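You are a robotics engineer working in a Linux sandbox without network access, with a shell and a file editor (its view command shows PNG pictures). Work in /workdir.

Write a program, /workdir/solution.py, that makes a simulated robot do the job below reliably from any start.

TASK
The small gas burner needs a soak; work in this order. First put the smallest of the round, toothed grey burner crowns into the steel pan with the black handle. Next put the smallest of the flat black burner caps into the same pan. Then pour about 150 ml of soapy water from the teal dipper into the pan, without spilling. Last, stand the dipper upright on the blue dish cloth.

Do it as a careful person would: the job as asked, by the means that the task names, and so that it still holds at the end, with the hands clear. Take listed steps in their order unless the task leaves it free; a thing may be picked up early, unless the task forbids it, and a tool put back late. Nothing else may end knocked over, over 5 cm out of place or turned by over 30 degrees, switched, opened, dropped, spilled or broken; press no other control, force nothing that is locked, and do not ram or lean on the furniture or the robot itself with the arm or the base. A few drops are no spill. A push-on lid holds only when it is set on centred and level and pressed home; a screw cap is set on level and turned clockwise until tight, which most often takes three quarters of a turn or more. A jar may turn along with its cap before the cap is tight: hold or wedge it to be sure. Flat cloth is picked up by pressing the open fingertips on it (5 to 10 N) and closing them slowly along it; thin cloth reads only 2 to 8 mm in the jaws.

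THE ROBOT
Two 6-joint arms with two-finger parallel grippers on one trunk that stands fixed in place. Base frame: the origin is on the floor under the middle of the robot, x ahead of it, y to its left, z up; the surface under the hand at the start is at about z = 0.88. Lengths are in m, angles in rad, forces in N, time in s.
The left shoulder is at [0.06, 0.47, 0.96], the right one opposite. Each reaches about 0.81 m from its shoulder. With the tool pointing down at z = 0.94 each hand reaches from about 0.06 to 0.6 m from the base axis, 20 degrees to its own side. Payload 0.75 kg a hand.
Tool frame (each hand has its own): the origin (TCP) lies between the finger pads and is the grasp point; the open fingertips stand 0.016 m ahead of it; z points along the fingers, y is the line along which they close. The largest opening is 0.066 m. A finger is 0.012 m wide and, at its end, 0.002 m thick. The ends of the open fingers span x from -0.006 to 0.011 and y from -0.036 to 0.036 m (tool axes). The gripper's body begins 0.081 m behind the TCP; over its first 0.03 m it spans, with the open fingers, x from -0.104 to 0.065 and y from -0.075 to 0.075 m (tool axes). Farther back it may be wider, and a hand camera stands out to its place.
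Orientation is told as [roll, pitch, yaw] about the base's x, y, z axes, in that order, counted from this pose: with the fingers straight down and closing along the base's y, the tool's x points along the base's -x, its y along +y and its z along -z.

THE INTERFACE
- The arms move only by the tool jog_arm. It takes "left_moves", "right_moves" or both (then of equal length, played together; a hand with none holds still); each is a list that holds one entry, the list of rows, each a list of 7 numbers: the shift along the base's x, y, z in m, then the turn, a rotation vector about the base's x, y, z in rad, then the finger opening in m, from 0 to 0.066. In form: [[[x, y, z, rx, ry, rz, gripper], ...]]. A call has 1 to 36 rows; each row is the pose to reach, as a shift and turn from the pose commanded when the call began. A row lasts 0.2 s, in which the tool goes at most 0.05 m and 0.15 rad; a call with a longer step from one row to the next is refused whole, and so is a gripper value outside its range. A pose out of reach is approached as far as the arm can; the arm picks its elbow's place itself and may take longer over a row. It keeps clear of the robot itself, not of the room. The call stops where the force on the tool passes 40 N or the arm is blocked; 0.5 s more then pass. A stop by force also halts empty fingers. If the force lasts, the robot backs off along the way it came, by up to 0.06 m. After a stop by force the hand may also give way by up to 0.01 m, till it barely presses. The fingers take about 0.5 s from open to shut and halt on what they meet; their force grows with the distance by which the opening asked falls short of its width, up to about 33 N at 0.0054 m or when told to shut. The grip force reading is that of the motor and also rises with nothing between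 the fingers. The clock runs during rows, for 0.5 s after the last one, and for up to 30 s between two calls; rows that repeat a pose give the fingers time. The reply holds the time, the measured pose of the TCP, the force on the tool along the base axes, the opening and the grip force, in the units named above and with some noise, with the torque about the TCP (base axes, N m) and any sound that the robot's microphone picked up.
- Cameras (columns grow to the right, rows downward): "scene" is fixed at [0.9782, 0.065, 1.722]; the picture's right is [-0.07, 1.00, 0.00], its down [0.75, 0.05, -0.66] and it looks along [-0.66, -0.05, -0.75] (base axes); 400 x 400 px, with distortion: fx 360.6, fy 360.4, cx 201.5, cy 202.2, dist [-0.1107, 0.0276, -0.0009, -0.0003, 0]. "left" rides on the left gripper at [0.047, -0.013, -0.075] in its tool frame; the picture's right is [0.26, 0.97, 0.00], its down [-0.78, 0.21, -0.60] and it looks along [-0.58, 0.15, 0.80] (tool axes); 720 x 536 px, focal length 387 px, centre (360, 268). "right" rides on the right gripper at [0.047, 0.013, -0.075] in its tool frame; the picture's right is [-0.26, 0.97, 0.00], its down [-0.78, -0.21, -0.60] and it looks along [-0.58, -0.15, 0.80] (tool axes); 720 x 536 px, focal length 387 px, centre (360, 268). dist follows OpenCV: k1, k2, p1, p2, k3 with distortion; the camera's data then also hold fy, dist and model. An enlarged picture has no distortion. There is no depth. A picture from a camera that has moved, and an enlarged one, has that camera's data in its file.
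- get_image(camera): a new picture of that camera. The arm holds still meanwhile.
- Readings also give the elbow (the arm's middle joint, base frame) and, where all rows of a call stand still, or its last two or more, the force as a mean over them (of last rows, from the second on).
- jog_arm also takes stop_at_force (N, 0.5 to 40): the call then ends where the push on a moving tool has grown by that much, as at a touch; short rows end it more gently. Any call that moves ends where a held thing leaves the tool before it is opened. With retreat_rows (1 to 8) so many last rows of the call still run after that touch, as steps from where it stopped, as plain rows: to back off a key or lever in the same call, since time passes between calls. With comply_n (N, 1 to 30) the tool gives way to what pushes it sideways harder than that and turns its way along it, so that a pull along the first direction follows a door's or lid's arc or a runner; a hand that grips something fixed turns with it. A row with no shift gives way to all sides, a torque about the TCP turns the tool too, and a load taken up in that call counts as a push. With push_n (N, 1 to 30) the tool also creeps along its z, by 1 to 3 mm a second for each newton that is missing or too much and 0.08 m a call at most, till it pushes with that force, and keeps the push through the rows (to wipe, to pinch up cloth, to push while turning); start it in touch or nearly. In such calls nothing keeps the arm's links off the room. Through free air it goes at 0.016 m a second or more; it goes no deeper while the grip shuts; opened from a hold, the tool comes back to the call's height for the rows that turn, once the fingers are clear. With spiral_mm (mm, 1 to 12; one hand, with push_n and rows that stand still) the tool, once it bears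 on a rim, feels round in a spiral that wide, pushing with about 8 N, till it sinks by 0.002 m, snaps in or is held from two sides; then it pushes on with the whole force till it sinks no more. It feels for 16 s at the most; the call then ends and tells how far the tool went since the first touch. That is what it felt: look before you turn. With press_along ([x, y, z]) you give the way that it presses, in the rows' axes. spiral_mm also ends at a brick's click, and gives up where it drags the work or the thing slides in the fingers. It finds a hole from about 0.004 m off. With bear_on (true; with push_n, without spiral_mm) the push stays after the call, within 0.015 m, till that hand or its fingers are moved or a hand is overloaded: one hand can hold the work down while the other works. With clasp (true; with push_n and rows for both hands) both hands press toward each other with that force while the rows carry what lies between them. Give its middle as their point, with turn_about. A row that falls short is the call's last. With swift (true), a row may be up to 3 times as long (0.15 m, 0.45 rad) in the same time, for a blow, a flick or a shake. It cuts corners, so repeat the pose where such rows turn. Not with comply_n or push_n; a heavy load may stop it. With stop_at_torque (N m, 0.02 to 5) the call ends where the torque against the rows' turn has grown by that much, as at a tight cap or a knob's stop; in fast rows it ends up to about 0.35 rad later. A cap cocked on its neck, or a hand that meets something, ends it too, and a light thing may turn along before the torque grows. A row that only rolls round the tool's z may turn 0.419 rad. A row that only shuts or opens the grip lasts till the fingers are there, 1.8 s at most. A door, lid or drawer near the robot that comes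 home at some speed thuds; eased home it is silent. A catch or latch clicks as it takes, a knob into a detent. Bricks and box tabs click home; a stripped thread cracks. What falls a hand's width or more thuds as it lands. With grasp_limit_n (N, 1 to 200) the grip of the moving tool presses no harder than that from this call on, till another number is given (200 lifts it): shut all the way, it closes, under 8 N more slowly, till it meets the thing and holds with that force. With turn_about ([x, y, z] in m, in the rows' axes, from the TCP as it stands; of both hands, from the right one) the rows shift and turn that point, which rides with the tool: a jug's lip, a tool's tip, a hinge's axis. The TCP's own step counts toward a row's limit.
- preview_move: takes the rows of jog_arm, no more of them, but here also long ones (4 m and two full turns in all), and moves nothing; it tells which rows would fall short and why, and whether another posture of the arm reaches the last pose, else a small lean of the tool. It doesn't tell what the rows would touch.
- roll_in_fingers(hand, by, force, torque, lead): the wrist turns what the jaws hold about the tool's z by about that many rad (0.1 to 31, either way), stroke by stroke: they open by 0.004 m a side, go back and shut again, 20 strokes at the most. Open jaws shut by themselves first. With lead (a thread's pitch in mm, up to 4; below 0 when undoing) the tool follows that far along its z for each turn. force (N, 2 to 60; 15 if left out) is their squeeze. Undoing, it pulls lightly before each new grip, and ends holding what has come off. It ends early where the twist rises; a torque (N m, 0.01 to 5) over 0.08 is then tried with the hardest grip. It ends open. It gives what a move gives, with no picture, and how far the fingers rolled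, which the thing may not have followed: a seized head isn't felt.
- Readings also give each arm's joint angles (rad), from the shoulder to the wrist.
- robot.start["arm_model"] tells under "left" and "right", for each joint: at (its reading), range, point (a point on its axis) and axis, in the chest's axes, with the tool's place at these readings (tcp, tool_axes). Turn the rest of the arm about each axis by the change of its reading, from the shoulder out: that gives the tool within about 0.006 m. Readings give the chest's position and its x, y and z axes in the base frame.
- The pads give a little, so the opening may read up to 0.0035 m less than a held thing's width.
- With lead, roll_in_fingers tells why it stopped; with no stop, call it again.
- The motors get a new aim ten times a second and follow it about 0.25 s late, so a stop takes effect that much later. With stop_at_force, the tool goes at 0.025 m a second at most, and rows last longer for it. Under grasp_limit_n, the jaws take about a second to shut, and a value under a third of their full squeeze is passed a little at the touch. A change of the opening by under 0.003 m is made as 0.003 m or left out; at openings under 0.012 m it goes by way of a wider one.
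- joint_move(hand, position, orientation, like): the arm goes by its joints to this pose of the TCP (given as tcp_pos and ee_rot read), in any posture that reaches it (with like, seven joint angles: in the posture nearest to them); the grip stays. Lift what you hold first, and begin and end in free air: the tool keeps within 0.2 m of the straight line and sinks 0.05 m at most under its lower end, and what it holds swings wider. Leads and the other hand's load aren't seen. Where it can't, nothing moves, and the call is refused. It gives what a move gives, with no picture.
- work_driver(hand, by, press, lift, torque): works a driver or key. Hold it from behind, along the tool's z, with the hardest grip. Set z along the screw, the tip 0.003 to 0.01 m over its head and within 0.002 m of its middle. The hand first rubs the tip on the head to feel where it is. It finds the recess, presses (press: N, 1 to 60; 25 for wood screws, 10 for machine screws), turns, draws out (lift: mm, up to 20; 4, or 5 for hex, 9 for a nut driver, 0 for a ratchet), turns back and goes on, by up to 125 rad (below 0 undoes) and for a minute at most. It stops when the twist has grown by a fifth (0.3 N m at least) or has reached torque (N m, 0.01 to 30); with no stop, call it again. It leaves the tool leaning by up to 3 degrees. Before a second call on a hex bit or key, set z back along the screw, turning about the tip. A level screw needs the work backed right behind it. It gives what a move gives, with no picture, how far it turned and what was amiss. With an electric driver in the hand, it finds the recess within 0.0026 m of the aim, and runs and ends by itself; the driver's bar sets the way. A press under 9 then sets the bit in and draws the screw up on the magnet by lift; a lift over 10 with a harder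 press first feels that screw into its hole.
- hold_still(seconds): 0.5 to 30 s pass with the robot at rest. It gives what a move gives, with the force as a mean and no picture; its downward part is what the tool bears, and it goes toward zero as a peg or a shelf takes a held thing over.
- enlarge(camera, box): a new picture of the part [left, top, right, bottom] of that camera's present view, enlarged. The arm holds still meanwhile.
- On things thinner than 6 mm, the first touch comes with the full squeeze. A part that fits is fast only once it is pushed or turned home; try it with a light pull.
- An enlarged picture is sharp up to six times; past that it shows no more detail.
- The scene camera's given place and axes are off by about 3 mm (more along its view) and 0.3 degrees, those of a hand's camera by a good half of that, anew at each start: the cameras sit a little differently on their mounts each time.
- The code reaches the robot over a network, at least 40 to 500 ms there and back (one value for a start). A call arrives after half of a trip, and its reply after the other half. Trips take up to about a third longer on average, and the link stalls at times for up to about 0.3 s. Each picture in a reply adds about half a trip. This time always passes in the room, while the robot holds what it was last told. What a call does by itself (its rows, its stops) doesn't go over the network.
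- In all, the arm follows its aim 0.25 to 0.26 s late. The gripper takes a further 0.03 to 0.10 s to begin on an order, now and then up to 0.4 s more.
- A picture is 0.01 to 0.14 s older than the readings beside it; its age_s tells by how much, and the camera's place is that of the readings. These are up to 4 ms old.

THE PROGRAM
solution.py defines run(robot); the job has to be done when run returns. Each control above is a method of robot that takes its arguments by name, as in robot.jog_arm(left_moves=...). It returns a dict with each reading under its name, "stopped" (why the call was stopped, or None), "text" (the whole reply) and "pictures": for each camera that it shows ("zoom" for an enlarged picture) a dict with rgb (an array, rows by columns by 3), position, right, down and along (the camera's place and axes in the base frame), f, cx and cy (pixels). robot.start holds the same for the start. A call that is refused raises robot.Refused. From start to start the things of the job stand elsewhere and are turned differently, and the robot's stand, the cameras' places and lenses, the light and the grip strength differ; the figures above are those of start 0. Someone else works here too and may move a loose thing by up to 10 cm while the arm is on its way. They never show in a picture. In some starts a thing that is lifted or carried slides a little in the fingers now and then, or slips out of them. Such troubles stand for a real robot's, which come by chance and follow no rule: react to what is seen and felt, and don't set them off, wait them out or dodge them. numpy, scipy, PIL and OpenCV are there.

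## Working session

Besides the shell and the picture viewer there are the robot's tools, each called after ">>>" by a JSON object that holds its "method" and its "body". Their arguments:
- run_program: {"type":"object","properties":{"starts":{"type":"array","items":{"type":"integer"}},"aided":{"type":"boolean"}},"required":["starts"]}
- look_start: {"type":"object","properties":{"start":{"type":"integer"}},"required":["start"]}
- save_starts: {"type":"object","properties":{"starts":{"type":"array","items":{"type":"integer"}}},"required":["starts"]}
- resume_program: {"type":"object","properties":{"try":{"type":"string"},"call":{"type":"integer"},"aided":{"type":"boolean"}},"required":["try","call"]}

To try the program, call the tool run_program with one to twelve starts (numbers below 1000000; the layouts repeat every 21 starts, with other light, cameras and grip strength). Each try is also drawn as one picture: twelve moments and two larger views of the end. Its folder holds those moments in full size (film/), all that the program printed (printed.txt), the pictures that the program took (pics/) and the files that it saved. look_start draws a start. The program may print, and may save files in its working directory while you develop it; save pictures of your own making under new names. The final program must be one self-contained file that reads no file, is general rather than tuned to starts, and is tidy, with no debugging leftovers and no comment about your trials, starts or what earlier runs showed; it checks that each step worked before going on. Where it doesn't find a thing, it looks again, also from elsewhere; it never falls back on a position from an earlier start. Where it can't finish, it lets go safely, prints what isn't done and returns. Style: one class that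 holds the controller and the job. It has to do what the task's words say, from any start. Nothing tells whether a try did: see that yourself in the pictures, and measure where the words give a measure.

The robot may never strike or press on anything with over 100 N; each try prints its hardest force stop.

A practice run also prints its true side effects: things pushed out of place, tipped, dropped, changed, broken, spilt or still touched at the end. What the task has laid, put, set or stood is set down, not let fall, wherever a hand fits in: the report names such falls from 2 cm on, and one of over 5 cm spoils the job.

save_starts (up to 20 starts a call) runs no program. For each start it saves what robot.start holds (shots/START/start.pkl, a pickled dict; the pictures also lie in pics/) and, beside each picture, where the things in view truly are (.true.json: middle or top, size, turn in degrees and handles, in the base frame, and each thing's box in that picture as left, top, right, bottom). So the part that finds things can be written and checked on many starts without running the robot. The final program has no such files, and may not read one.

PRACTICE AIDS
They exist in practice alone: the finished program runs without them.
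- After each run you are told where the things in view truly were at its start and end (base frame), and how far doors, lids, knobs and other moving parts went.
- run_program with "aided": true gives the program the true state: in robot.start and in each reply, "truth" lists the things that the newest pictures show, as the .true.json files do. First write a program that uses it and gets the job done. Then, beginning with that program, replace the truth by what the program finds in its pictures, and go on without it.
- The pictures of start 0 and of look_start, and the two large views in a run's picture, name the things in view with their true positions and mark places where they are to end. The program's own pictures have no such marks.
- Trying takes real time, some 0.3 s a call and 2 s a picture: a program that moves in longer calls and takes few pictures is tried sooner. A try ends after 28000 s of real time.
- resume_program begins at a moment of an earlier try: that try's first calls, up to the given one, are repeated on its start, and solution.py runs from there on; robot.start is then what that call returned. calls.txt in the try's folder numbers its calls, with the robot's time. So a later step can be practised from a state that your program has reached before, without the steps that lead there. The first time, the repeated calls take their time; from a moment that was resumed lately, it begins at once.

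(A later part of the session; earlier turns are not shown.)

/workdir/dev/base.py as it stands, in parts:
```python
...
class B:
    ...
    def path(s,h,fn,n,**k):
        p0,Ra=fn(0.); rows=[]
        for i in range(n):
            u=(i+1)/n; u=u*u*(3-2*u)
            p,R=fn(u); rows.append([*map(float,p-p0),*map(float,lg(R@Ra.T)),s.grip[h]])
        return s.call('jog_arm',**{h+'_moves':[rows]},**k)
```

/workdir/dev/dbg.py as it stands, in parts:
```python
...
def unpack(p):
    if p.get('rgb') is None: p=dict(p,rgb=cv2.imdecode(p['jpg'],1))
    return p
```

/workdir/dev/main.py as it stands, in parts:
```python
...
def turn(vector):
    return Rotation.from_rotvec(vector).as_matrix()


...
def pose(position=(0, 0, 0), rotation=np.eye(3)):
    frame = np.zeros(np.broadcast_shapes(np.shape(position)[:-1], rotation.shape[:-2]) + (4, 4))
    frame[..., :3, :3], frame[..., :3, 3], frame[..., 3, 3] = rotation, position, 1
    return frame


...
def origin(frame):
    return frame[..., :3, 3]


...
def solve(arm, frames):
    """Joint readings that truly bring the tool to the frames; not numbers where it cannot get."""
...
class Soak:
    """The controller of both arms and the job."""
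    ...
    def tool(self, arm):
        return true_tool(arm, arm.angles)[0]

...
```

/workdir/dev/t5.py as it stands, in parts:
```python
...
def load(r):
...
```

```bash
cd /workdir; cut -c1-230 runs/011_start42/trace.txt
```

```text
[1-1 t6 c0.0] travel(left, <[0.26   0.4701 1.13  ] y180 l0.0>) -> True miss [0.  3.5 5.9] [-0.9  0.1 -0.1] F [10.4, -0.7, 8.3] m 0.35
  . fit pan pic 3 <[ 0.4118 -0.0074  0.88  ] y-170 l0.0> share 0.79
[3-3 t6 c0.1] look_for(pan, [ 0.412 -0.008  0.951], 0.02) -> True err [-5.2 -7.4  0. ] yaw -170.3
  . fit dipper pic 5 <[0.3767 0.1944 0.88  ] y96 l0.0> share 0.90
[5-5 t6 c0.1] look_for(dipper, [0.379 0.197 0.962], 0.02) -> True err [-4.4 -4.4  0. ] yaw 95.7
  . fit cap pic 7 <[ 0.3393 -0.1826  0.88  ] y0 l0.0> share 1.00
[7-7 t6 c0.1] look_for(cap, [ 0.3395 -0.1825  0.883 ], 0.02) -> True err [-4.7 -7.6  0. ] yaw 0.0
  . fit crown pic 9 <[ 0.3086 -0.328   0.88  ] y0 l0.0> share 0.55
[9-9 t6 c0.1] look_for(crown, [ 0.309 -0.329  0.895], 0.02) -> True err [ -5.4 -11.    0. ] yaw 0.1
[10-10 t14 c0.0] travel(right, <[ 0.2774 -0.2463  1.0691] y-134 l11.5>) -> True miss [-1.5 -2.3  1.2] [ 0.4  1.  -0.1] F [8.3, 10.7, 7.9] m 0.81
  . fit cap pic 11 <[ 0.3342 -0.1841  0.8724] y-0 l3.6> share 1.00
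[11-11 t14 c0.1] sight(right, cap) -> True err [-4.2 -7.4 -0. ] yaw 0.3 dq [ 0.2 -0.4 -0.1 -1.2 -1.6 -0.2] T [-7.9 -2.1  0. ] m [ 0.1  0.1 -0. ]
[12-12 t21 c0.0] travel(right, <[ 0.3095 -0.2519  1.0159] y-69 l22.9>) -> True miss [-2.3  0.1  0.7] [-0.7  0.9  1. ] F [-1.2, 1.1, 7.2] m 1.03
  . fit cap pic 13 <[ 0.3401 -0.1816  0.8817] y0 l1.4> share 1.00
[13-13 t21 c0.1] sight(right, cap) -> True err [-4.5 -7.4  0.3] yaw 0.3 dq [ 0.2 -0.4 -0.  -1.6 -2.1 -0.3] T [-11.1  -2.7  -0.6] m [0.2 0.3 0. ]
[14-15 t33 c0.0] travel(right, <[ 0.2914 -0.1833  1.0508] y163 l5.7>) -> True miss [-0.4  0.1  0.5] [-0.2 -1.5 -0.6] F [1.3, 1.8, 7.1] m 0.74
  . fit cap pic 16 <[ 0.3413 -0.1834  0.8821] y-0 l1.5> share 1.00
[16-16 t33 c0.1] sight(right, cap) -> True err [-3.9 -7.6  0.4] yaw -0.1 dq [ 0.2 -0.2  0.  -1.7 -2.8 -0.2] T [-14.9  -4.3  -1.1] m [ 0.5 -0.1  0.1]
[17-17 t39 c0.0] travel(right, <[ 0.3638 -0.0705  1.0703] y-127 l8.6>) -> True miss [-1.9  1.9 -4.8] [0.2 1.7 0.6] F [-17.5, -20.9, -13.1] m 0.48
  . fit pan pic 18 <[ 0.4127 -0.0086  0.8821] y-169 l2.4> share 0.64
[18-18 t39 c0.1] sight(right, pan) -> True err [-6.6 -7.7  0.5] yaw -168.7 dq [ 0.7  0.1 -0.2 -1.9 -3.  -0.2] T [-15.3  -6.7  -0.9] m [ 0.5 -0.1  0.1]
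 [19-19 t41 c0.0] grip(right, 0.066) -> None gap 0.066 F [-14.2, -17.1, -9.8] z 1.0641
   . fit crown pic 20 <[ 0.308  -0.3267  0.88  ] y0 l0.0> share 0.35
   . fit crown pic 20 <[ 0.3091 -0.3548  0.88  ] y-0 l0.0> share 0.13
 [20-20 t41 c0.1] look_for(crown, [ 0.3086 -0.328   0.88  ], 0.03) -> False err [ -5.4 -11.    0. ] yaw 0.1
   . fit crown pic 22 <[ 0.3417 -0.1688  0.88  ] y0 l0.0> share 0.52
 [22-22 t41 c0.1] look_for(crown, [ 0.347 -0.165  0.895], 0.02) -> False err [ -5.4 -11.    0. ] yaw 0.1
   . fit crown pic 23 <[ 0.308  -0.3265  0.88  ] y0 l0.0> share 0.35
 [23-23 t41 c0.1] look_for(crown, [ 0.309 -0.323  0.895], 0.02) -> False err [ -5.4 -11.    0. ] yaw 0.1
   . fit crown pic 24 <[ 0.2969 -0.4795  0.88  ] y-0 l0.0> share 0.27
 [24-24 t41 c0.1] look_for(crown, [ 0.297 -0.473  0.895], 0.02) -> False err [ -5.4 -11.    0. ] yaw 0.1
   . fit crown pic 25 <[ 0.3084 -0.3557  0.88  ] y0 l0.0> share 0.15
 [25-25 t41 c0.0] look_for(crown, [ 0.309 -0.365  0.895], 0.02) -> False err [ -5.4 -11.    0. ] yaw 0.1
   . fit crown pic 26 <[ 0.2134 -0.2952  0.88  ] y0 l0.0> share 0.35
 [26-26 t41 c0.1] look_for(crown, [ 0.213 -0.297  0.895], 0.02) -> False err [ -5.4 -11.    0. ] yaw 0.1
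   . fit crown pic 27 <[ 0.6108 -0.4807  0.88  ] y-0 l0.0> share 0.22
   . fit crown pic 27 <[ 0.5986 -0.4833  0.88  ] y-0 l0.0> share 0.23
 [27-27 t41 c0.1] look_for(crown, [ 0.607 -0.473  0.895], 0.02) -> False err [ -5.4 -11.    0. ] yaw 0.1
   . fit crown pic 28 <[ 0.4416 -0.0797  0.88  ] y-0 l0.0> share 0.18
 [28-28 t41 c0.1] look_for(crown, [ 0.443 -0.079  0.895], 0.02) -> False err [ -5.4 -11.    0. ] yaw 0.1
   . fit crown pic 29 <[ 0.2564 -0.3793  0.88  ] y-0 l0.0> share 0.27
 [29-29 t41 c0.1] look_for(crown, [ 0.259 -0.377  0.895], 0.02) -> False err [ -5.4 -11.    0. ] yaw 0.1
 [30-30 t48 c0.0] travel(left, <[0.26   0.4701 1.13  ] y180 l0.0>) -> True miss [ 0.3  0.4 -1. ] [-0.   0.4  0. ] F [-0.3, 1.7, 6.5] m 0.36
 [31-31 t55 c0.0] travel(right, <[ 0.26   -0.4699  1.13  ] y180 l0.0>) -> True miss [-1.4 -5.6  6.2] [-0.5 -0.7 -0.5] F [7.5, 1.7, 4.2] m 0.31
   . fit crown pic 33 <[ 0.3086 -0.328   0.88  ] y0 l0.0> share 0.53
 [33-33 t55 c0.1] look_for(crown, [ 0.309 -0.329  0.895], 0.02) -> True err [ -5.4 -11.    0. ] yaw 0.1
 [34-33 t55 c0.0] plan_pinch(crown) -> <[0.0017 0.001  0.019 ] y-150 l0.0> 
 [34-34 t60 c0.0] travel(right, <[ 0.3103 -0.327   1.009 ] y-150 l0.0>) -> True miss [-5.3  1.3 -2.8] [0.1 0.1 0.6] F [1.3, 0.8, 7.3] m 0.77
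 [35-35 t62 c0.0] move(right, <[ 0.3103 -0.327   1.009 ] y-150 l0.0>, 0.5, 0.003) -> True miss [ 0.2 -0.2 -1.7] [-0.   0.1  0. ] F [-11.0, -5.5, -7.0] m 0.77
   . fit crown pic 36 <[ 0.3091 -0.3234  0.8822] y-0 l0.7> share 0.92
 [36-36 t62 c0.1] sight(right, crown) -> True err [-4.9 -8.5  0.6] yaw 0.1 dq [ 0.7  0.1 -0.  -2.  -3.5 -0.3] T [-17.4  -8.8  -1. ] m [ 0.5 -0.4  0.3]
 [37-37 t65 c0.0] move(right, <[ 0.3108 -0.3245  0.9596] y-150 l0.0>, 0.5, 0.003) -> True miss [-0.2  0.4  1.9] [ 0.1  0.1 -0.1] F [1.8, 2.2, 7.0] m 0.91
   . fit crown pic 38 <[ 0.3093 -0.3255  0.8817] y0 l0.7> share 0.87
 [38-38 t65 c0.1] sight(right, crown) -> True err [-4.9 -8.9  0.5] yaw 0.1 dq [ 0.7  0.1  0.  -2.  -3.7 -0.3] T [-18.4  -9.5  -1.3] m [ 0.4 -0.5  0.4]
 [39-39 t68 c0.0] move(right, <[ 0.3108 -0.3249  0.9285] y-150 l0.0>, 0.5, 0.003) -> True miss [-1.1 -1.  -0.1] [-0.  -0.2  0.3] F [2.1, 1.5, 7.1] m 1.01
   . fit crown pic 40 <[ 0.3084 -0.326   0.8814] y-0 l0.8> share 0.75
 [40-40 t68 c0.1] sight(right, crown) -> True err [-5.5 -9.2  0.5] yaw -0.0 dq [ 0.7  0.1  0.  -2.  -3.7 -0.3] T [-18.6  -9.9  -1.8] m [ 0.3 -0.5  0.5]
 [41-41 t70 c0.0] move(right, <[ 0.3102 -0.3252  0.9245] y-150 l0.0>, 0.3, 0.0012) -> True miss [ 0.3 -0.5 -0.7] [-0.1  0.   0.3] F [0.1, 0.8, 6.2] m 1.01
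 [42-42 t72 c0.0] move(right, <[ 0.3102 -0.3252  0.8995] y-150 l0.0>, 0.3) -> True miss [ 0.2 -0.1 -0.3] [-0.2  0.2 -0. ] F [3.0, 0.4, 7.2] m 0.97
 [43-43 t74 c0.0] grip(right, 0) -> None gap 0.046 F [1.5, -0.4, 7.0] z 0.8987
 [44-44 t78 c0.0] move(right, <[ 0.31  -0.326  1.   ] y-150 l0.4>, 0.6) -> True miss [ 1.4  0.8 -1. ] [ 0.1  0.  -0.7] F [1.5, 0.2, -9.0] m 0.77
[19-44 t78 c1.3] pick(crown) -> True 
   . fit pan pic 45 <[ 0.412  -0.0075  0.88  ] y-170 l0.0> share 0.79
 [45-45 t78 c0.1] look_for(pan, [ 0.4104 -0.0076  0.8805], 0.03) -> True err [-5.  -7.5  0. ] yaw -169.7
 [46-45 t78 c0.4] plan_setting(crown) -> <[ 0.0201 -0.0174  0.031 ] y-80 l15.5> 
 [46-46 t85 c0.0] travel(right, <[ 0.4055 -0.0249  1.0074] y-80 l15.5>) -> True miss [-4.5  3.7 -6.3] [-0.8  0.9 -0.3] F [-5.8, -9.7, -2.4] m 0.11
 [47-49 t90 c0.0] move(right, <[ 0.4095 -0.0249  0.9929] y-80 l15.5>, 0.5, 0.002) -> True miss [ 0.2  0.4 -0.7] [0.2 0.1 0. ] F [4.5, 8.0, -2.2] m 0.27
   . fit pan pic 50 <[ 0.412  -0.0076  0.88  ] y-169 l0.0> share 0.74
 [50-50 t90 c0.1] look_for(pan, [ 0.412  -0.0075  0.88  ], 0.12) -> True err [-5.  -7.6  0. ] yaw -169.2
 [51-53 t97 c0.0] move(right, <[ 0.4241 -0.0249  0.9399] y-80 l15.5>, 0.4, 0.002) -> True miss [ 0.7 -0.6 -0.1] [-0.  -0.1 -0.1] F [2.2, 3.3, 5.1] m 0.39
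 [54-54 t100 c0.0] move(right, <[ 0.4321 -0.0249  0.911 ] y-80 l15.5>, 0.3, 0.003) -> True miss [-1.8 -0.  -1.2] [0.  0.1 0.2] F [5.9, 9.5, 7.0] m 0.37
 [55-55 t102 c0.0] grip(right, 0.053) -> None gap 0.053 F [6.5, 8.2, 5.0] z 0.9078
 [56-56 t106 c0.0] move(right, <[ 0.4055 -0.0249  1.0074] y-80 l15.5>, 0.4) -> True miss [ 1.1 -0.6  3.2] [-0.2 -0.1 -0.7] F [-12.9, -20.1, -7.0] m 0.10
[45-56 t106 c0.6] set_in_pan(crown) -> True 
 [57-57 t108 c0.0] grip(right, 0.066) -> None gap 0.066 F [-13.8, -19.3, -6.8] z 1.0112
 [58-58 t112 c0.0] travel(right, <[ 0.364  -0.0707  1.0703] y-127 l8.6>) -> True miss [  0.2  -0.8 -10.2] [ 0.6  0.  -0.8] F [12.0, 15.4, 4.7] m 0.50
   . fit pan pic 59 <[ 0.4127 -0.0143  0.8797] y-173 l2.2> share 0.67
 [59-59 t112 c0.1] sight(right, pan) -> True err [-8.1 -4.5 -0.1] yaw -172.5 dq [ 1.   0.1  0.1 -2.1 -3.8 -0.3] T [-17.9 -10.6  -1.6] m [ 0.3 -0.5  0.5]
  . fit crown pic 60 <[ 0.4349 -0.0352  0.8916] y-1 l18.1> share 0.62
[57-60 t112 c0.2] lies_in_pan(crown) -> True err [-10.1  -5.2  16.6] yaw -0.8 true rel [ 25.2 -21.4  -5. ] tilt 29 pan [ 0.4198 -0.0086  0.88  ]
 [61-61 t116 c0.0] grip(right, 0.066) -> None gap 0.066 F [7.7, 9.2, 0.3] z 1.0611
   . fit cap pic 62 <[ 0.3393 -0.1825  0.88  ] y0 l0.0> share 1.00
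 [62-62 t116 c0.1] look_for(cap, [ 0.3401 -0.1826  0.8804], 0.03) -> True err [-4.7 -7.5  0. ] yaw 0.0
 [63-62 t116 c0.0] plan_pinch(cap) -> <[0.002 0.    0.013] y180 l0.0> 
 [63-63 t121 c0.0] travel(right, <[ 0.3413 -0.1825  1.003 ] y180 l0.0>) -> True miss [ 0.3 -3.9  6.3] [-0.2 -1.3  0.4] F [3.1, 4.8, 6.1] m 0.68
 [64-64 t123 c0.0] move(right, <[ 0.3413 -0.1825  1.003 ] y180 l0.0>, 0.5, 0.003) -> True miss [ 0.  -0.2  2.2] [ 0.3 -0.6 -0.1] F [-11.6, -12.0, -5.8] m 0.68
   . fit cap pic 65 <[ 0.3383 -0.1831  0.8782] y-0 l0.3> share 1.00
 [65-65 t123 c0.1] sight(right, cap) -> True err [-5.6 -8.  -0.7] yaw -0.1 dq [ 1.  -0.   0.1 -2.1 -3.7 -0.2] T [-17.3 -10.1  -1.7] m [ 0.4 -0.4  0.4]
 [66-66 t126 c0.0] move(right, <[ 0.3404 -0.183   0.9523] y180 l0.0>, 0.5, 0.003) -> True miss [-0.8 -0.6  0. ] [0.2 0.3 0.1] F [1.9, 1.8, 6.3] m 0.84
   . fit cap pic 67 <[ 0.3382 -0.1835  0.8789] y-0 l0.3> share 1.00
 [67-67 t126 c0.1] sight(right, cap) -> True err [-5.7 -8.3 -0.4] yaw -0.1 dq [ 1.  -0.1  0.1 -2.2 -3.6 -0.2] T [-16.6  -9.6  -2. ] m [ 0.5 -0.3  0.4]
 [68-68 t129 c0.0] move(right, <[ 0.3403 -0.1833  0.9126] y180 l0.0>, 0.5, 0.003) -> True miss [-1.1  1.   0.3] [-0.  -0.   0.3] F [2.9, 1.5, 6.1] m 0.93
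   . fit cap pic 69 <[ 0.3384 -0.1822  0.8803] y-0 l0.4> share 1.00
 [69-69 t129 c0.1] sight(right, cap) -> True err [-5.6 -7.4  0.1] yaw -0.0 dq [ 1.  -0.1  0.1 -2.1 -3.6 -0.3] T [-16.6  -9.7  -1.8] m [ 0.4 -0.3  0.4]
 [70-72 t135 c0.0] move(right, <[ 0.3404 -0.1824  0.9091] y180 l0.0>, 0.3, 0.0012) -> True miss [-0.4  1.8 -0.5] [0.2 0.1 0. ] F [0.6, 2.1, -5.7] m 0.92
 [73-73 t137 c0.0] move(right, <[ 0.3404 -0.1824  0.8931] y180 l0.0>, 0.3) -> True miss [ 0.3 -1.1  1.9] [ 0.3 -0.3  0.1] F [0.6, 0.7, 6.2] m 0.91
 [74-74 t139 c0.0] grip(right, 0) -> None gap 0.0526 F [-3.5, -2.7, 4.1] z 0.8946
 [75-75 t142 c0.0] move(right, <[ 0.341  -0.1838  1.    ] y-180 l0.4>, 0.6) -> True miss [ 1.3 -0.5 -4.3] [-0.8  0.6 -0.3] F [0.1, 0.4, -9.7] m 0.69
[61-75 t142 c0.5] pick(cap) -> True 
   . fit pan pic 76 <[ 0.4144 -0.0135  0.88  ] y-174 l0.0> share 0.83
 [76-76 t142 c0.1] look_for(pan, [ 0.4116 -0.0131  0.8799], 0.03) -> True err [-5.3 -4.9  0. ] yaw -174.3
 [77-76 t142 c1.9] plan_setting(cap) -> <[0.0017 0.0213 0.0345] y-19 l20.6> 
   >> 78 None ['right hand out of reach, approached as far as the arm can: row 17 (row 17: the arm is stretched; short by 0.006 m and 0.087 rad)']
 [77-78 t156 c0.0] travel(right, <[ 0.4161 -0.0275  1.0081] y-19 l20.6>) -> True miss [ -4.4 -16.1  48.3] [ -4.8   8.9 -24.9] F [1.4, 1.0, 0.8] m -0.01
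 [79-81 t165 c0.0] move(right, <[ 0.4161 -0.0222  0.994 ] y-19 l20.6>, 0.5, 0.002) -> True miss [ 1.7 -0.2 -9. ] [-0.6  0.7  0.1] F [23.7, 24.2, 6.0] m 0.50
   . fit pan pic 82 <[ 0.4147 -0.0144  0.88  ] y-172 l0.0> share 0.81
 [82-82 t165 c0.1] look_for(pan, [ 0.4144 -0.0135  0.88  ], 0.12) -> True err [-5.1 -5.7  0. ] yaw -172.3
 [83-85 t172 c0.0] move(right, <[ 0.4161 -0.0028  0.9426] y-19 l20.6>, 0.4, 0.002) -> True miss [-0.3  0.6 -0.4] [-0.1 -0.1  0.1] F [5.9, 6.0, 0.8] m 0.45
 [86-87 t176 c0.0] move(right, <[0.4161 0.0077 0.9145] y-19 l20.6>, 0.3, 0.003) -> True miss [-1.   1.9  0.9] [0.  0.3 0. ] F [-21.3, -23.0, -5.3] m 0.39
 [88-88 t178 c0.0] grip(right, 0.06) -> None gap 0.0596 F [-19.6, -21.8, -4.8] z 0.9162
 [89-89 t182 c0.0] move(right, <[ 0.4161 -0.0275  1.0081] y-19 l20.6>, 0.4) -> True miss [ 8.9 10.7 -5.8] [-0.3  0.5  0.8] F [-4.0, -3.7, -9.7] m 0.30
[76-89 t182 c2.1] set_in_pan(cap) -> True 
 [90-90 t184 c0.0] grip(right, 0.066) -> None gap 0.0656 F [-5.1, -5.3, -3.7] z 1.0050
 [91-91 t192 c0.0] travel(right, <[ 0.366  -0.077   1.0703] y-128 l8.6>) -> True miss [-8.1 -1.6 -8.8] [5.5 6.1 5. ] F [20.3, 21.1, 9.9] m 0.53
   . fit pan pic 92 <[ 0.4108 -0.0254  0.8812] y-176 l2.5> share 0.32
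   . fit pan pic 92 <[0.2966 0.0561 0.8775] y-172 l0.7> share 0.13
   . fit pan pic 92 <[0.5328 0.0479 0.8788] y-162 l1.6> share 0.16
   . fit pan pic 92 <[0.4757 0.097  0.8815] y-173 l1.2> share 0.34
 [92-92 t192 c0.2] sight(right, pan) -> False err [-6.9 -9.5  0. ] yaw -172.3 dq [ 1.  -0.1  0.1 -2.1 -3.6 -0.3] T [-16.6  -9.7  -1.8] m [ 0.4 -0.3  0.4]
  . fit cap pic 93 <[0.42   0.015  0.8829] y0 l0.7> share 1.00
[90-93 t192 c0.3] lies_in_pan(cap) -> True err [-7.  -7.  -2.1] yaw 0.0 true rel [ 5.4 26.8  5. ] tilt 0 pan [ 0.4216 -0.0048  0.88  ]
[94-94 t200 c0.0] travel(right, <[ 0.26   -0.4699  1.13  ] y180 l0.0>) -> True miss [ 14.9 -26.2  11.5] [-0.  -2.4  0.5] F [10.3, 0.5, 7.8] m 0.32
```

View /workdir/runs/011_start42/film.png

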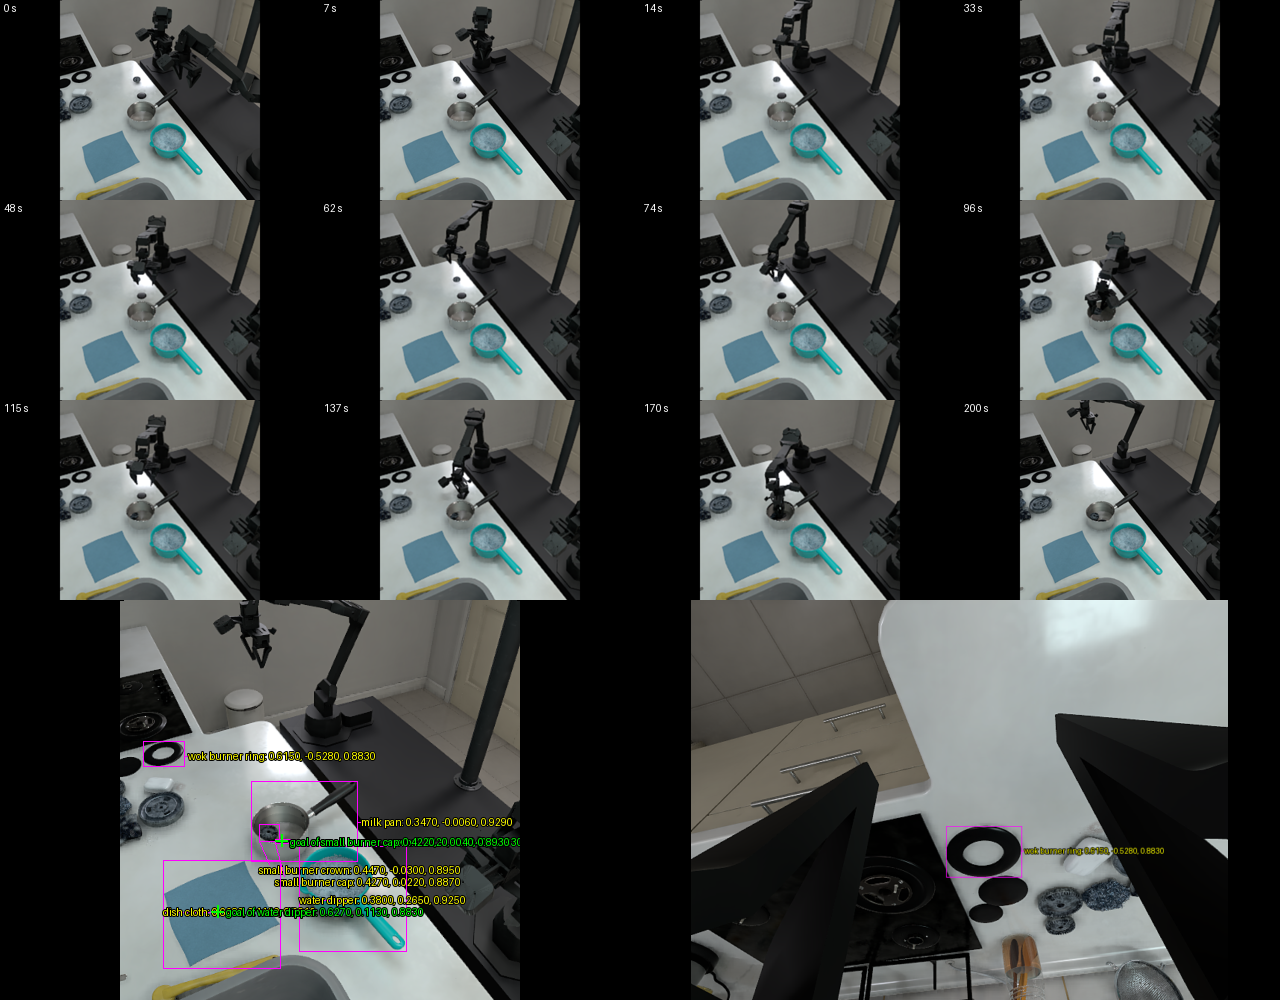

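```bash
cd /workdir; grep -v ' \. fit' runs/011_start43/trace.txt | cut -c1-200 | sed -n '1,200p' | grep -E 'sight|>>|lies|plan|look_for|grip'; cat > /tmp/a.py <<'E'
import sys,time; sys.path.insert(0,'/workdir/dev')
from dbg import *
from main import *
L=pickle.load(open('runs/011_start42/log.pkl','rb')); st=L[0][2]; st['pictures']={c:unpack(p) for c,p in st['pictures'].items()}
S=Soak(Record(start=st)); a=S.right; F=S.tool(a)
for i,(n,k,o) in enumerate(L):
    if n=='jog_arm' and 'right_moves' in k:
        r=np.array(k['right_moves'][0]); Fs=pose(origin(F)+r[:,:3],turn(r[:,3:6])@F[:3,:3]); F=Fs[-1]
        q=solve(a,Fs); m=np.delete(o['right_joint angles'],2)
        if i in(77,78): print(q[::2])
        if i>74: print(i,len(r),o['time_s'],m,q[-1]-m)
        if i==78: print(o['text'])
E
python3 /tmp/a.py
```

```text
[3-3 t6 c0.1] look_for(pan, [ 0.354 -0.6    0.951], 0.02) -> False 
[4-4 t6 c0.1] look_for(pan, [ 0.436 -0.064  0.951], 0.02) -> True err [-3.7 -3.1  0. ] yaw 0.1
[6-6 t6 c0.1] look_for(dipper, [0.351 0.285 0.962], 0.02) -> True err [-3.7 -0.8  0. ] yaw -103.6
[8-8 t6 c0.1] look_for(cap, [ 0.3315 -0.2765  0.883 ], 0.02) -> False 
[9-9 t6 c0.1] look_for(cap, [ 0.6155 -0.1525  0.883 ], 0.02) -> False 
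[10-10 t6 c0.0] look_for(cap, [ 0.4615 -0.1985  0.883 ], 0.02) -> True err [-4.3 -3.1  0. ] yaw -0.0
[12-12 t6 c0.1] look_for(crown, [ 0.339 -0.261  0.895], 0.02) -> True err [-5.4 -4.1  0. ] yaw -0.1
[14-14 t16 c0.1] sight(right, cap) -> True err [-3.9 -2.4 -0.2] yaw -0.3 dq [-0.2 -0.6 -0.2  3.2  0.9  0.2] T [-4.2 -8.5  1.3] m [ 0.1 -0.1 -0.2]
[16-16 t22 c0.1] sight(right, cap) -> True err [-5.  -1.   0.2] yaw 0.3 dq [-0.5 -0.5 -0.2  3.6  0.8 -0.6] T [ -2.1 -12.8   1.3] m [ 1.   0.6 -0.2]
[19-19 t34 c0.1] sight(right, cap) -> True err [-4.3 -5.1 -0.2] yaw -0.2 dq [-0.3 -0.5 -0.1  3.4  0.1 -0.2] T [ -3.9 -11.3   1.4] m [ 3.   1.2 -0.4]
[21-21 t40 c0.1] sight(right, pan) -> True err [-7.3 -3.7  0.5] yaw -0.8 dq [-0.6 -0.4 -0.1  3.3  0.  -0.1] T [-4.8 -9.1  1.7] m [ 2.9  1.1 -0.5]
 [22-22 t43 c0.0] grip(right, 0.066) -> None gap 0.066 F [-12.6, -13.8, -9.5] z 1.0716
 [23-23 t43 c0.1] look_for(crown, [ 0.3376 -0.2641  0.88  ], 0.03) -> True err [-5.4 -3.8  0. ] yaw -0.1
 [24-23 t43 c0.0] plan_pinch(crown) -> <[0.0017 0.001  0.019 ] y-150 l0.0> 
 [26-26 t49 c0.2] sight(right, crown) -> True err [-3.9 -3.6  0.7] yaw -0.1 dq [-0.7 -0.5  0.1  3.3 -0.3 -0.1] T [-6.7 -9.2  1.2] m [ 3.   1.  -0.3]
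 [28-28 t52 c0.1] sight(right, crown) -> True err [-4.7 -3.5  0.2] yaw 0.1 dq [-0.7 -0.5  0.1  3.3 -0.4 -0.2] T [-6.8 -9.9  1. ] m [ 2.9  1.  -0.2]
 [30-30 t55 c0.1] sight(right, crown) -> True err [-4.8 -4.   0.1] yaw 0.1 dq [-0.7 -0.5  0.1  3.3 -0.4 -0.2] T [-6.8 -9.9  0.8] m [ 2.9  1.  -0.2]
 [33-33 t62 c0.0] grip(right, 0) -> None gap 0.0452 F [0.5, -1.5, 7.2] z 0.8993
 [35-35 t65 c0.1] look_for(pan, [ 0.4327 -0.0637  0.8805], 0.03) -> True err [-4.3 -3.   0. ] yaw 0.4
 [36-35 t65 c0.4] plan_setting(crown) -> <[ 0.0193 -0.02    0.03  ] y119 l18.6> 
 [39-39 t78 c0.1] look_for(pan, [ 0.4357 -0.063   0.88  ], 0.12) -> True err [-4.5 -3.4  0. ] yaw 0.0
 [44-44 t89 c0.0] grip(right, 0.053) -> None gap 0.053 F [4.8, 9.0, 6.5] z 0.9102
 [46-46 t96 c0.0] grip(right, 0.066) -> None gap 0.066 F [-16.4, -24.7, -8.3] z 1.0069
 [48-48 t104 c0.1] sight(right, pan) -> True err [-7.7 -2.6  0.8] yaw -0.1 dq [-0.5 -0.4 -0.   3.3 -0.4 -0.2] T [ -6.9 -11.    1. ] m [ 2.9  1.  -0.2]
[46-49 t104 c0.2] lies_in_pan(crown) -> True err [-8.1 -2.   3. ] yaw -0.1 true rel [ 23.  -21.2   5. ] tilt 0 pan [ 0.443  -0.0608  0.88  ]
 [50-50 t106 c0.0] grip(right, 0.066) -> None gap 0.066 F [14.5, 16.2, 7.5] z 1.0692
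 [51-51 t106 c0.1] look_for(cap, [ 0.4607 -0.2011  0.8798], 0.03) -> True err [-4.3 -3.1  0. ] yaw -0.0
 [52-51 t106 c0.1] plan_pinch(cap) -> <[-0.0009  0.0034  0.0137] y-75 l8.6> 
 [54-54 t114 c0.1] sight(right, cap) -> True err [-6.3 -1.4 -0.5] yaw 0.4 dq [-0.6 -0.5  0.1  3.5 -0.3 -0.7] T [ -5.  -10.1   0.7] m [ 4.   0.8 -0.5]
 [58-58 t121 c0.1] sight(right, cap) -> True err [-5.3 -2.2 -0.1] yaw 0.1 dq [-0.7 -0.6  0.2  3.6 -0.2 -0.9] T [-4.1 -9.8  0.4] m [ 4.3  0.7 -0.5]
 [60-60 t124 c0.1] sight(right, cap) -> True err [-5.1 -2.  -0.1] yaw -0.0 dq [-0.7 -0.6  0.2  3.7 -0.2 -0.9] T [-3.6 -9.5  0.3] m [ 4.4  0.7 -0.5]
 [64-64 t132 c0.0] grip(right, 0) -> None gap 0.0528 F [-4.2, -3.0, 18.5] z 0.9010
 [66-66 t135 c0.1] look_for(pan, [ 0.4353 -0.0634  0.8808], 0.03) -> True err [-4.1 -3.3 -0. ] yaw 1.2
 [67-66 t135 c1.9] plan_setting(cap) -> <[-0.0065  0.0189  0.0321] y100 l16.3> 
 [70-70 t154 c0.1] look_for(pan, [ 0.4389 -0.0641  0.88  ], 0.12) -> True err [-4.2 -3.4  0. ] yaw 1.9
 [75-75 t166 c0.0] grip(right, 0.06) -> None gap 0.0596 F [-0.8, 0.6, 4.6] z 0.9114
 [77-77 t172 c0.0] grip(right, 0.066) -> None gap 0.0656 F [-15.2, -11.9, -9.4] z 1.0009
 [80-80 t183 c0.1] sight(right, pan) -> True err [-9.  -4.2  0.4] yaw -0.3 dq [-0.7 -0.6  0.1  3.7 -0.1 -1. ] T [ -3.5 -10.    0.2] m [ 4.5  0.7 -0.5]
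[77-81 t183 c0.2] lies_in_pan(cap) -> True err [-6.2 -1.7 -2.6] yaw 0.0 true rel [-8. 31.  5.] tilt 0 pan [ 0.444 -0.059  0.88 ]
75 13 142.3 [0.764 0.227 1.482 0.033 1.506 0.787] [ 0.0018 -0.0135 -0.0276 -0.0055  0.0078  0.0011]
[[ 0.7658  0.2133  1.449   0.0275  1.5195  0.7881]
 [ 0.7658  0.2118  1.4075  0.0275  1.5624  0.7879]
 [ 0.7658  0.209   1.3307  0.0275  1.642   0.7876]
 [ 0.7659  0.2385  1.2395  0.036   1.727   0.7615]
 [ 0.7667  0.2716  1.1848  0.0486  1.7348  0.6307]
 [ 0.7676  0.309   1.123   0.0629  1.7435  0.4831]
 [ 0.7725  0.349   1.0569  0.0782  1.7529  0.3249]
 [ 0.7735  0.39    0.9891  0.0939  1.7625  0.1628]
 [ 0.7745  0.4306  0.9221  0.1094  1.772   0.0026]
 [ 0.7754  0.469   0.8585  0.1241  1.781  -0.1494]
 [ 0.7762  0.5039  0.8009  0.1375  1.7892 -0.2871]
 [ 0.7769  0.5336  0.7518  0.1489  1.7961 -0.4048]
 [ 0.7774  0.5567  0.7136  0.1577  1.8015 -0.4961]
 [ 0.7778  0.5716  0.689   0.1634  1.805  -0.5553]
 [ 0.7779  0.5769  0.6802  0.1655  1.8062 -0.5764]
 [ 0.7779  0.5769  0.6802  0.1655  1.8062 -0.5764]]
77 31 151.7 [ 0.768  0.586  0.661  0.185  1.836 -0.569] [ 0.0099 -0.0091  0.0192 -0.0195 -0.0298 -0.0074]
[[ 0.7821  0.531   0.7383  0.14    1.7611 -0.5902]
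 [ 0.7823  0.5673  0.7072  0.1499  1.7715 -0.6311]
 [ 0.7828  0.5865  0.6755  0.1573  1.776  -0.707 ]
 [ 0.7834  0.6129  0.6318  0.1674  1.7822 -0.8114]
 [ 0.7842  0.6451  0.5786  0.1797  1.7898 -0.9386]
 [ 0.785   0.6813  0.5187  0.1936  1.7983 -1.0818]
 [ 0.7859  0.7202  0.4545  0.2084  1.8074 -1.2354]
 [ 0.7869  0.7601  0.3885  0.2237  1.8167 -1.3931]
 [ 0.7878  0.7999  0.3291  0.2389  1.826  -1.5506]
 [ 0.7887  0.8382  0.2894  0.2536  1.8348 -1.7026]
 [ 0.7896  0.8741  0.2898  0.2674  1.8431 -1.8453]
 [ 0.7899  0.8387  0.2899  0.2723  1.7975 -1.9131]
 [ 0.7899  0.7443  0.519   0.2637  1.6352 -1.9548]
 [ 0.7899  0.6755  0.7099  0.2618  1.5172 -1.9852]
 [ 0.79    0.6535  0.7709  0.2612  1.4795 -1.9949]
 [ 0.79    0.6535  0.7709  0.2612  1.4795 -1.9949]]
78 31 156.0 [ 0.782  0.855  0.236  0.246  1.913 -1.452] [ 0.008  -0.2015  0.5349  0.0152 -0.4335 -0.5429]
time_s: 156.0
left_tcp_pos: [0.2618, 0.4696, 1.1261]
left_ee_rot: [0.002, 0.017, 0.0]
left_force: [-0.7, -0.1, 0.2]
left_torque: [0.0, 0.02, -0.01]
left_finger_gap: 0.066
left_grip_force: 0.1
left_joint angles: [0.003, -0.48, 0.0, 1.808, -0.002, 1.831, 0.002]
left_elbow: [-0.0259, 0.47, 1.2541]
right_tcp_pos: [0.4227, -0.0457, 1.0578]
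right_ee_rot: [-0.124, -0.236, 2.346]
right_force: [1.4, 1.0, 0.8]
right_torque: [-0.23, 0.26, 0.06]
right_finger_gap: 0.0526
right_grip_force: 32.7
right_joint angles: [0.782, 0.855, 0.0, 0.236, 0.246, 1.913, -1.452]
right_elbow: [0.249, -0.2829, 1.1119]
right hand out of reach, approached as far as the arm can: row 17 (row 17: the arm is stretched; short by 0.006 m and 0.087 rad)
right joints allow a turn about the tool's z of: [4.363, -1.571]
chest position: [0.0001, 0.0001, 0.9598]
chest axes: [[1.0, 0.0, 0.0], [0.0, 1.0, 0.0], [0.0, 0.0, 1.0]]
79 20 160.8 [ 0.796  0.49   1.189  0.216  1.267 -1.995] [-0.0011  0.0094  0.1086  0.0913 -0.2211 -0.5381]
80 9 163.4 [ 0.789  0.724  0.705  0.29   1.494 -1.988] [-0.0072  0.0123  0.1524  0.0875 -0.2277 -0.5363]
81 4 165.1 [ 0.784  0.721  0.754  0.288  1.485 -1.993] [-0.0043 -0.0339  0.1752  0.0797 -0.2414 -0.5375]
83 10 168.4 [ 0.812  0.712  0.895  0.278  1.321 -1.998] [-0.001   0.049   0.0912  0.0878 -0.2016 -0.5348]
84 5 170.2 [ 0.813  0.771  0.801  0.291  1.368 -1.993] [-0.0027  0.0468  0.0872  0.0888 -0.2009 -0.5332]
85 4 171.9 [ 0.813  0.77   0.81   0.284  1.36  -1.995] [-0.0044  0.0197  0.1022  0.0849 -0.2082 -0.5375]
86 9 174.5 [ 0.826  0.791  0.869  0.284  1.278 -2.002] [-0.003   0.0734  0.0456  0.0935 -0.1782 -0.5311]
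87 4 176.2 [ 0.826  0.827  0.794  0.29   1.321 -1.991] [-0.0049  0.0651  0.05    0.0902 -0.1833 -0.5317]
88 5 178.0 [ 0.826  0.827  0.791  0.29   1.326 -1.991] [-0.0049  0.0651  0.053   0.0902 -0.1883 -0.5317]
89 17 182.3 [ 0.78   0.801  0.55   0.291  1.602 -1.979] [-0.0069 -0.0735  0.2411  0.0798 -0.2732 -0.5403]
90 5 184.5 [ 0.78   0.799  0.545  0.29   1.604 -1.977] [-0.0069 -0.0715  0.2461  0.0808 -0.2752 -0.5423]
91 35 192.3 [ 0.824  0.456  0.929  0.202  1.674 -0.122] [ 0.0502 -0.0289  0.1512 -0.0818 -0.2137 -0.4309]
94 27 199.8 [-0.091 -0.407  1.693  0.04   1.876 -0.077] [ 0.1647 -0.0603  0.2142 -0.0846 -0.2032 -0.3051]
```

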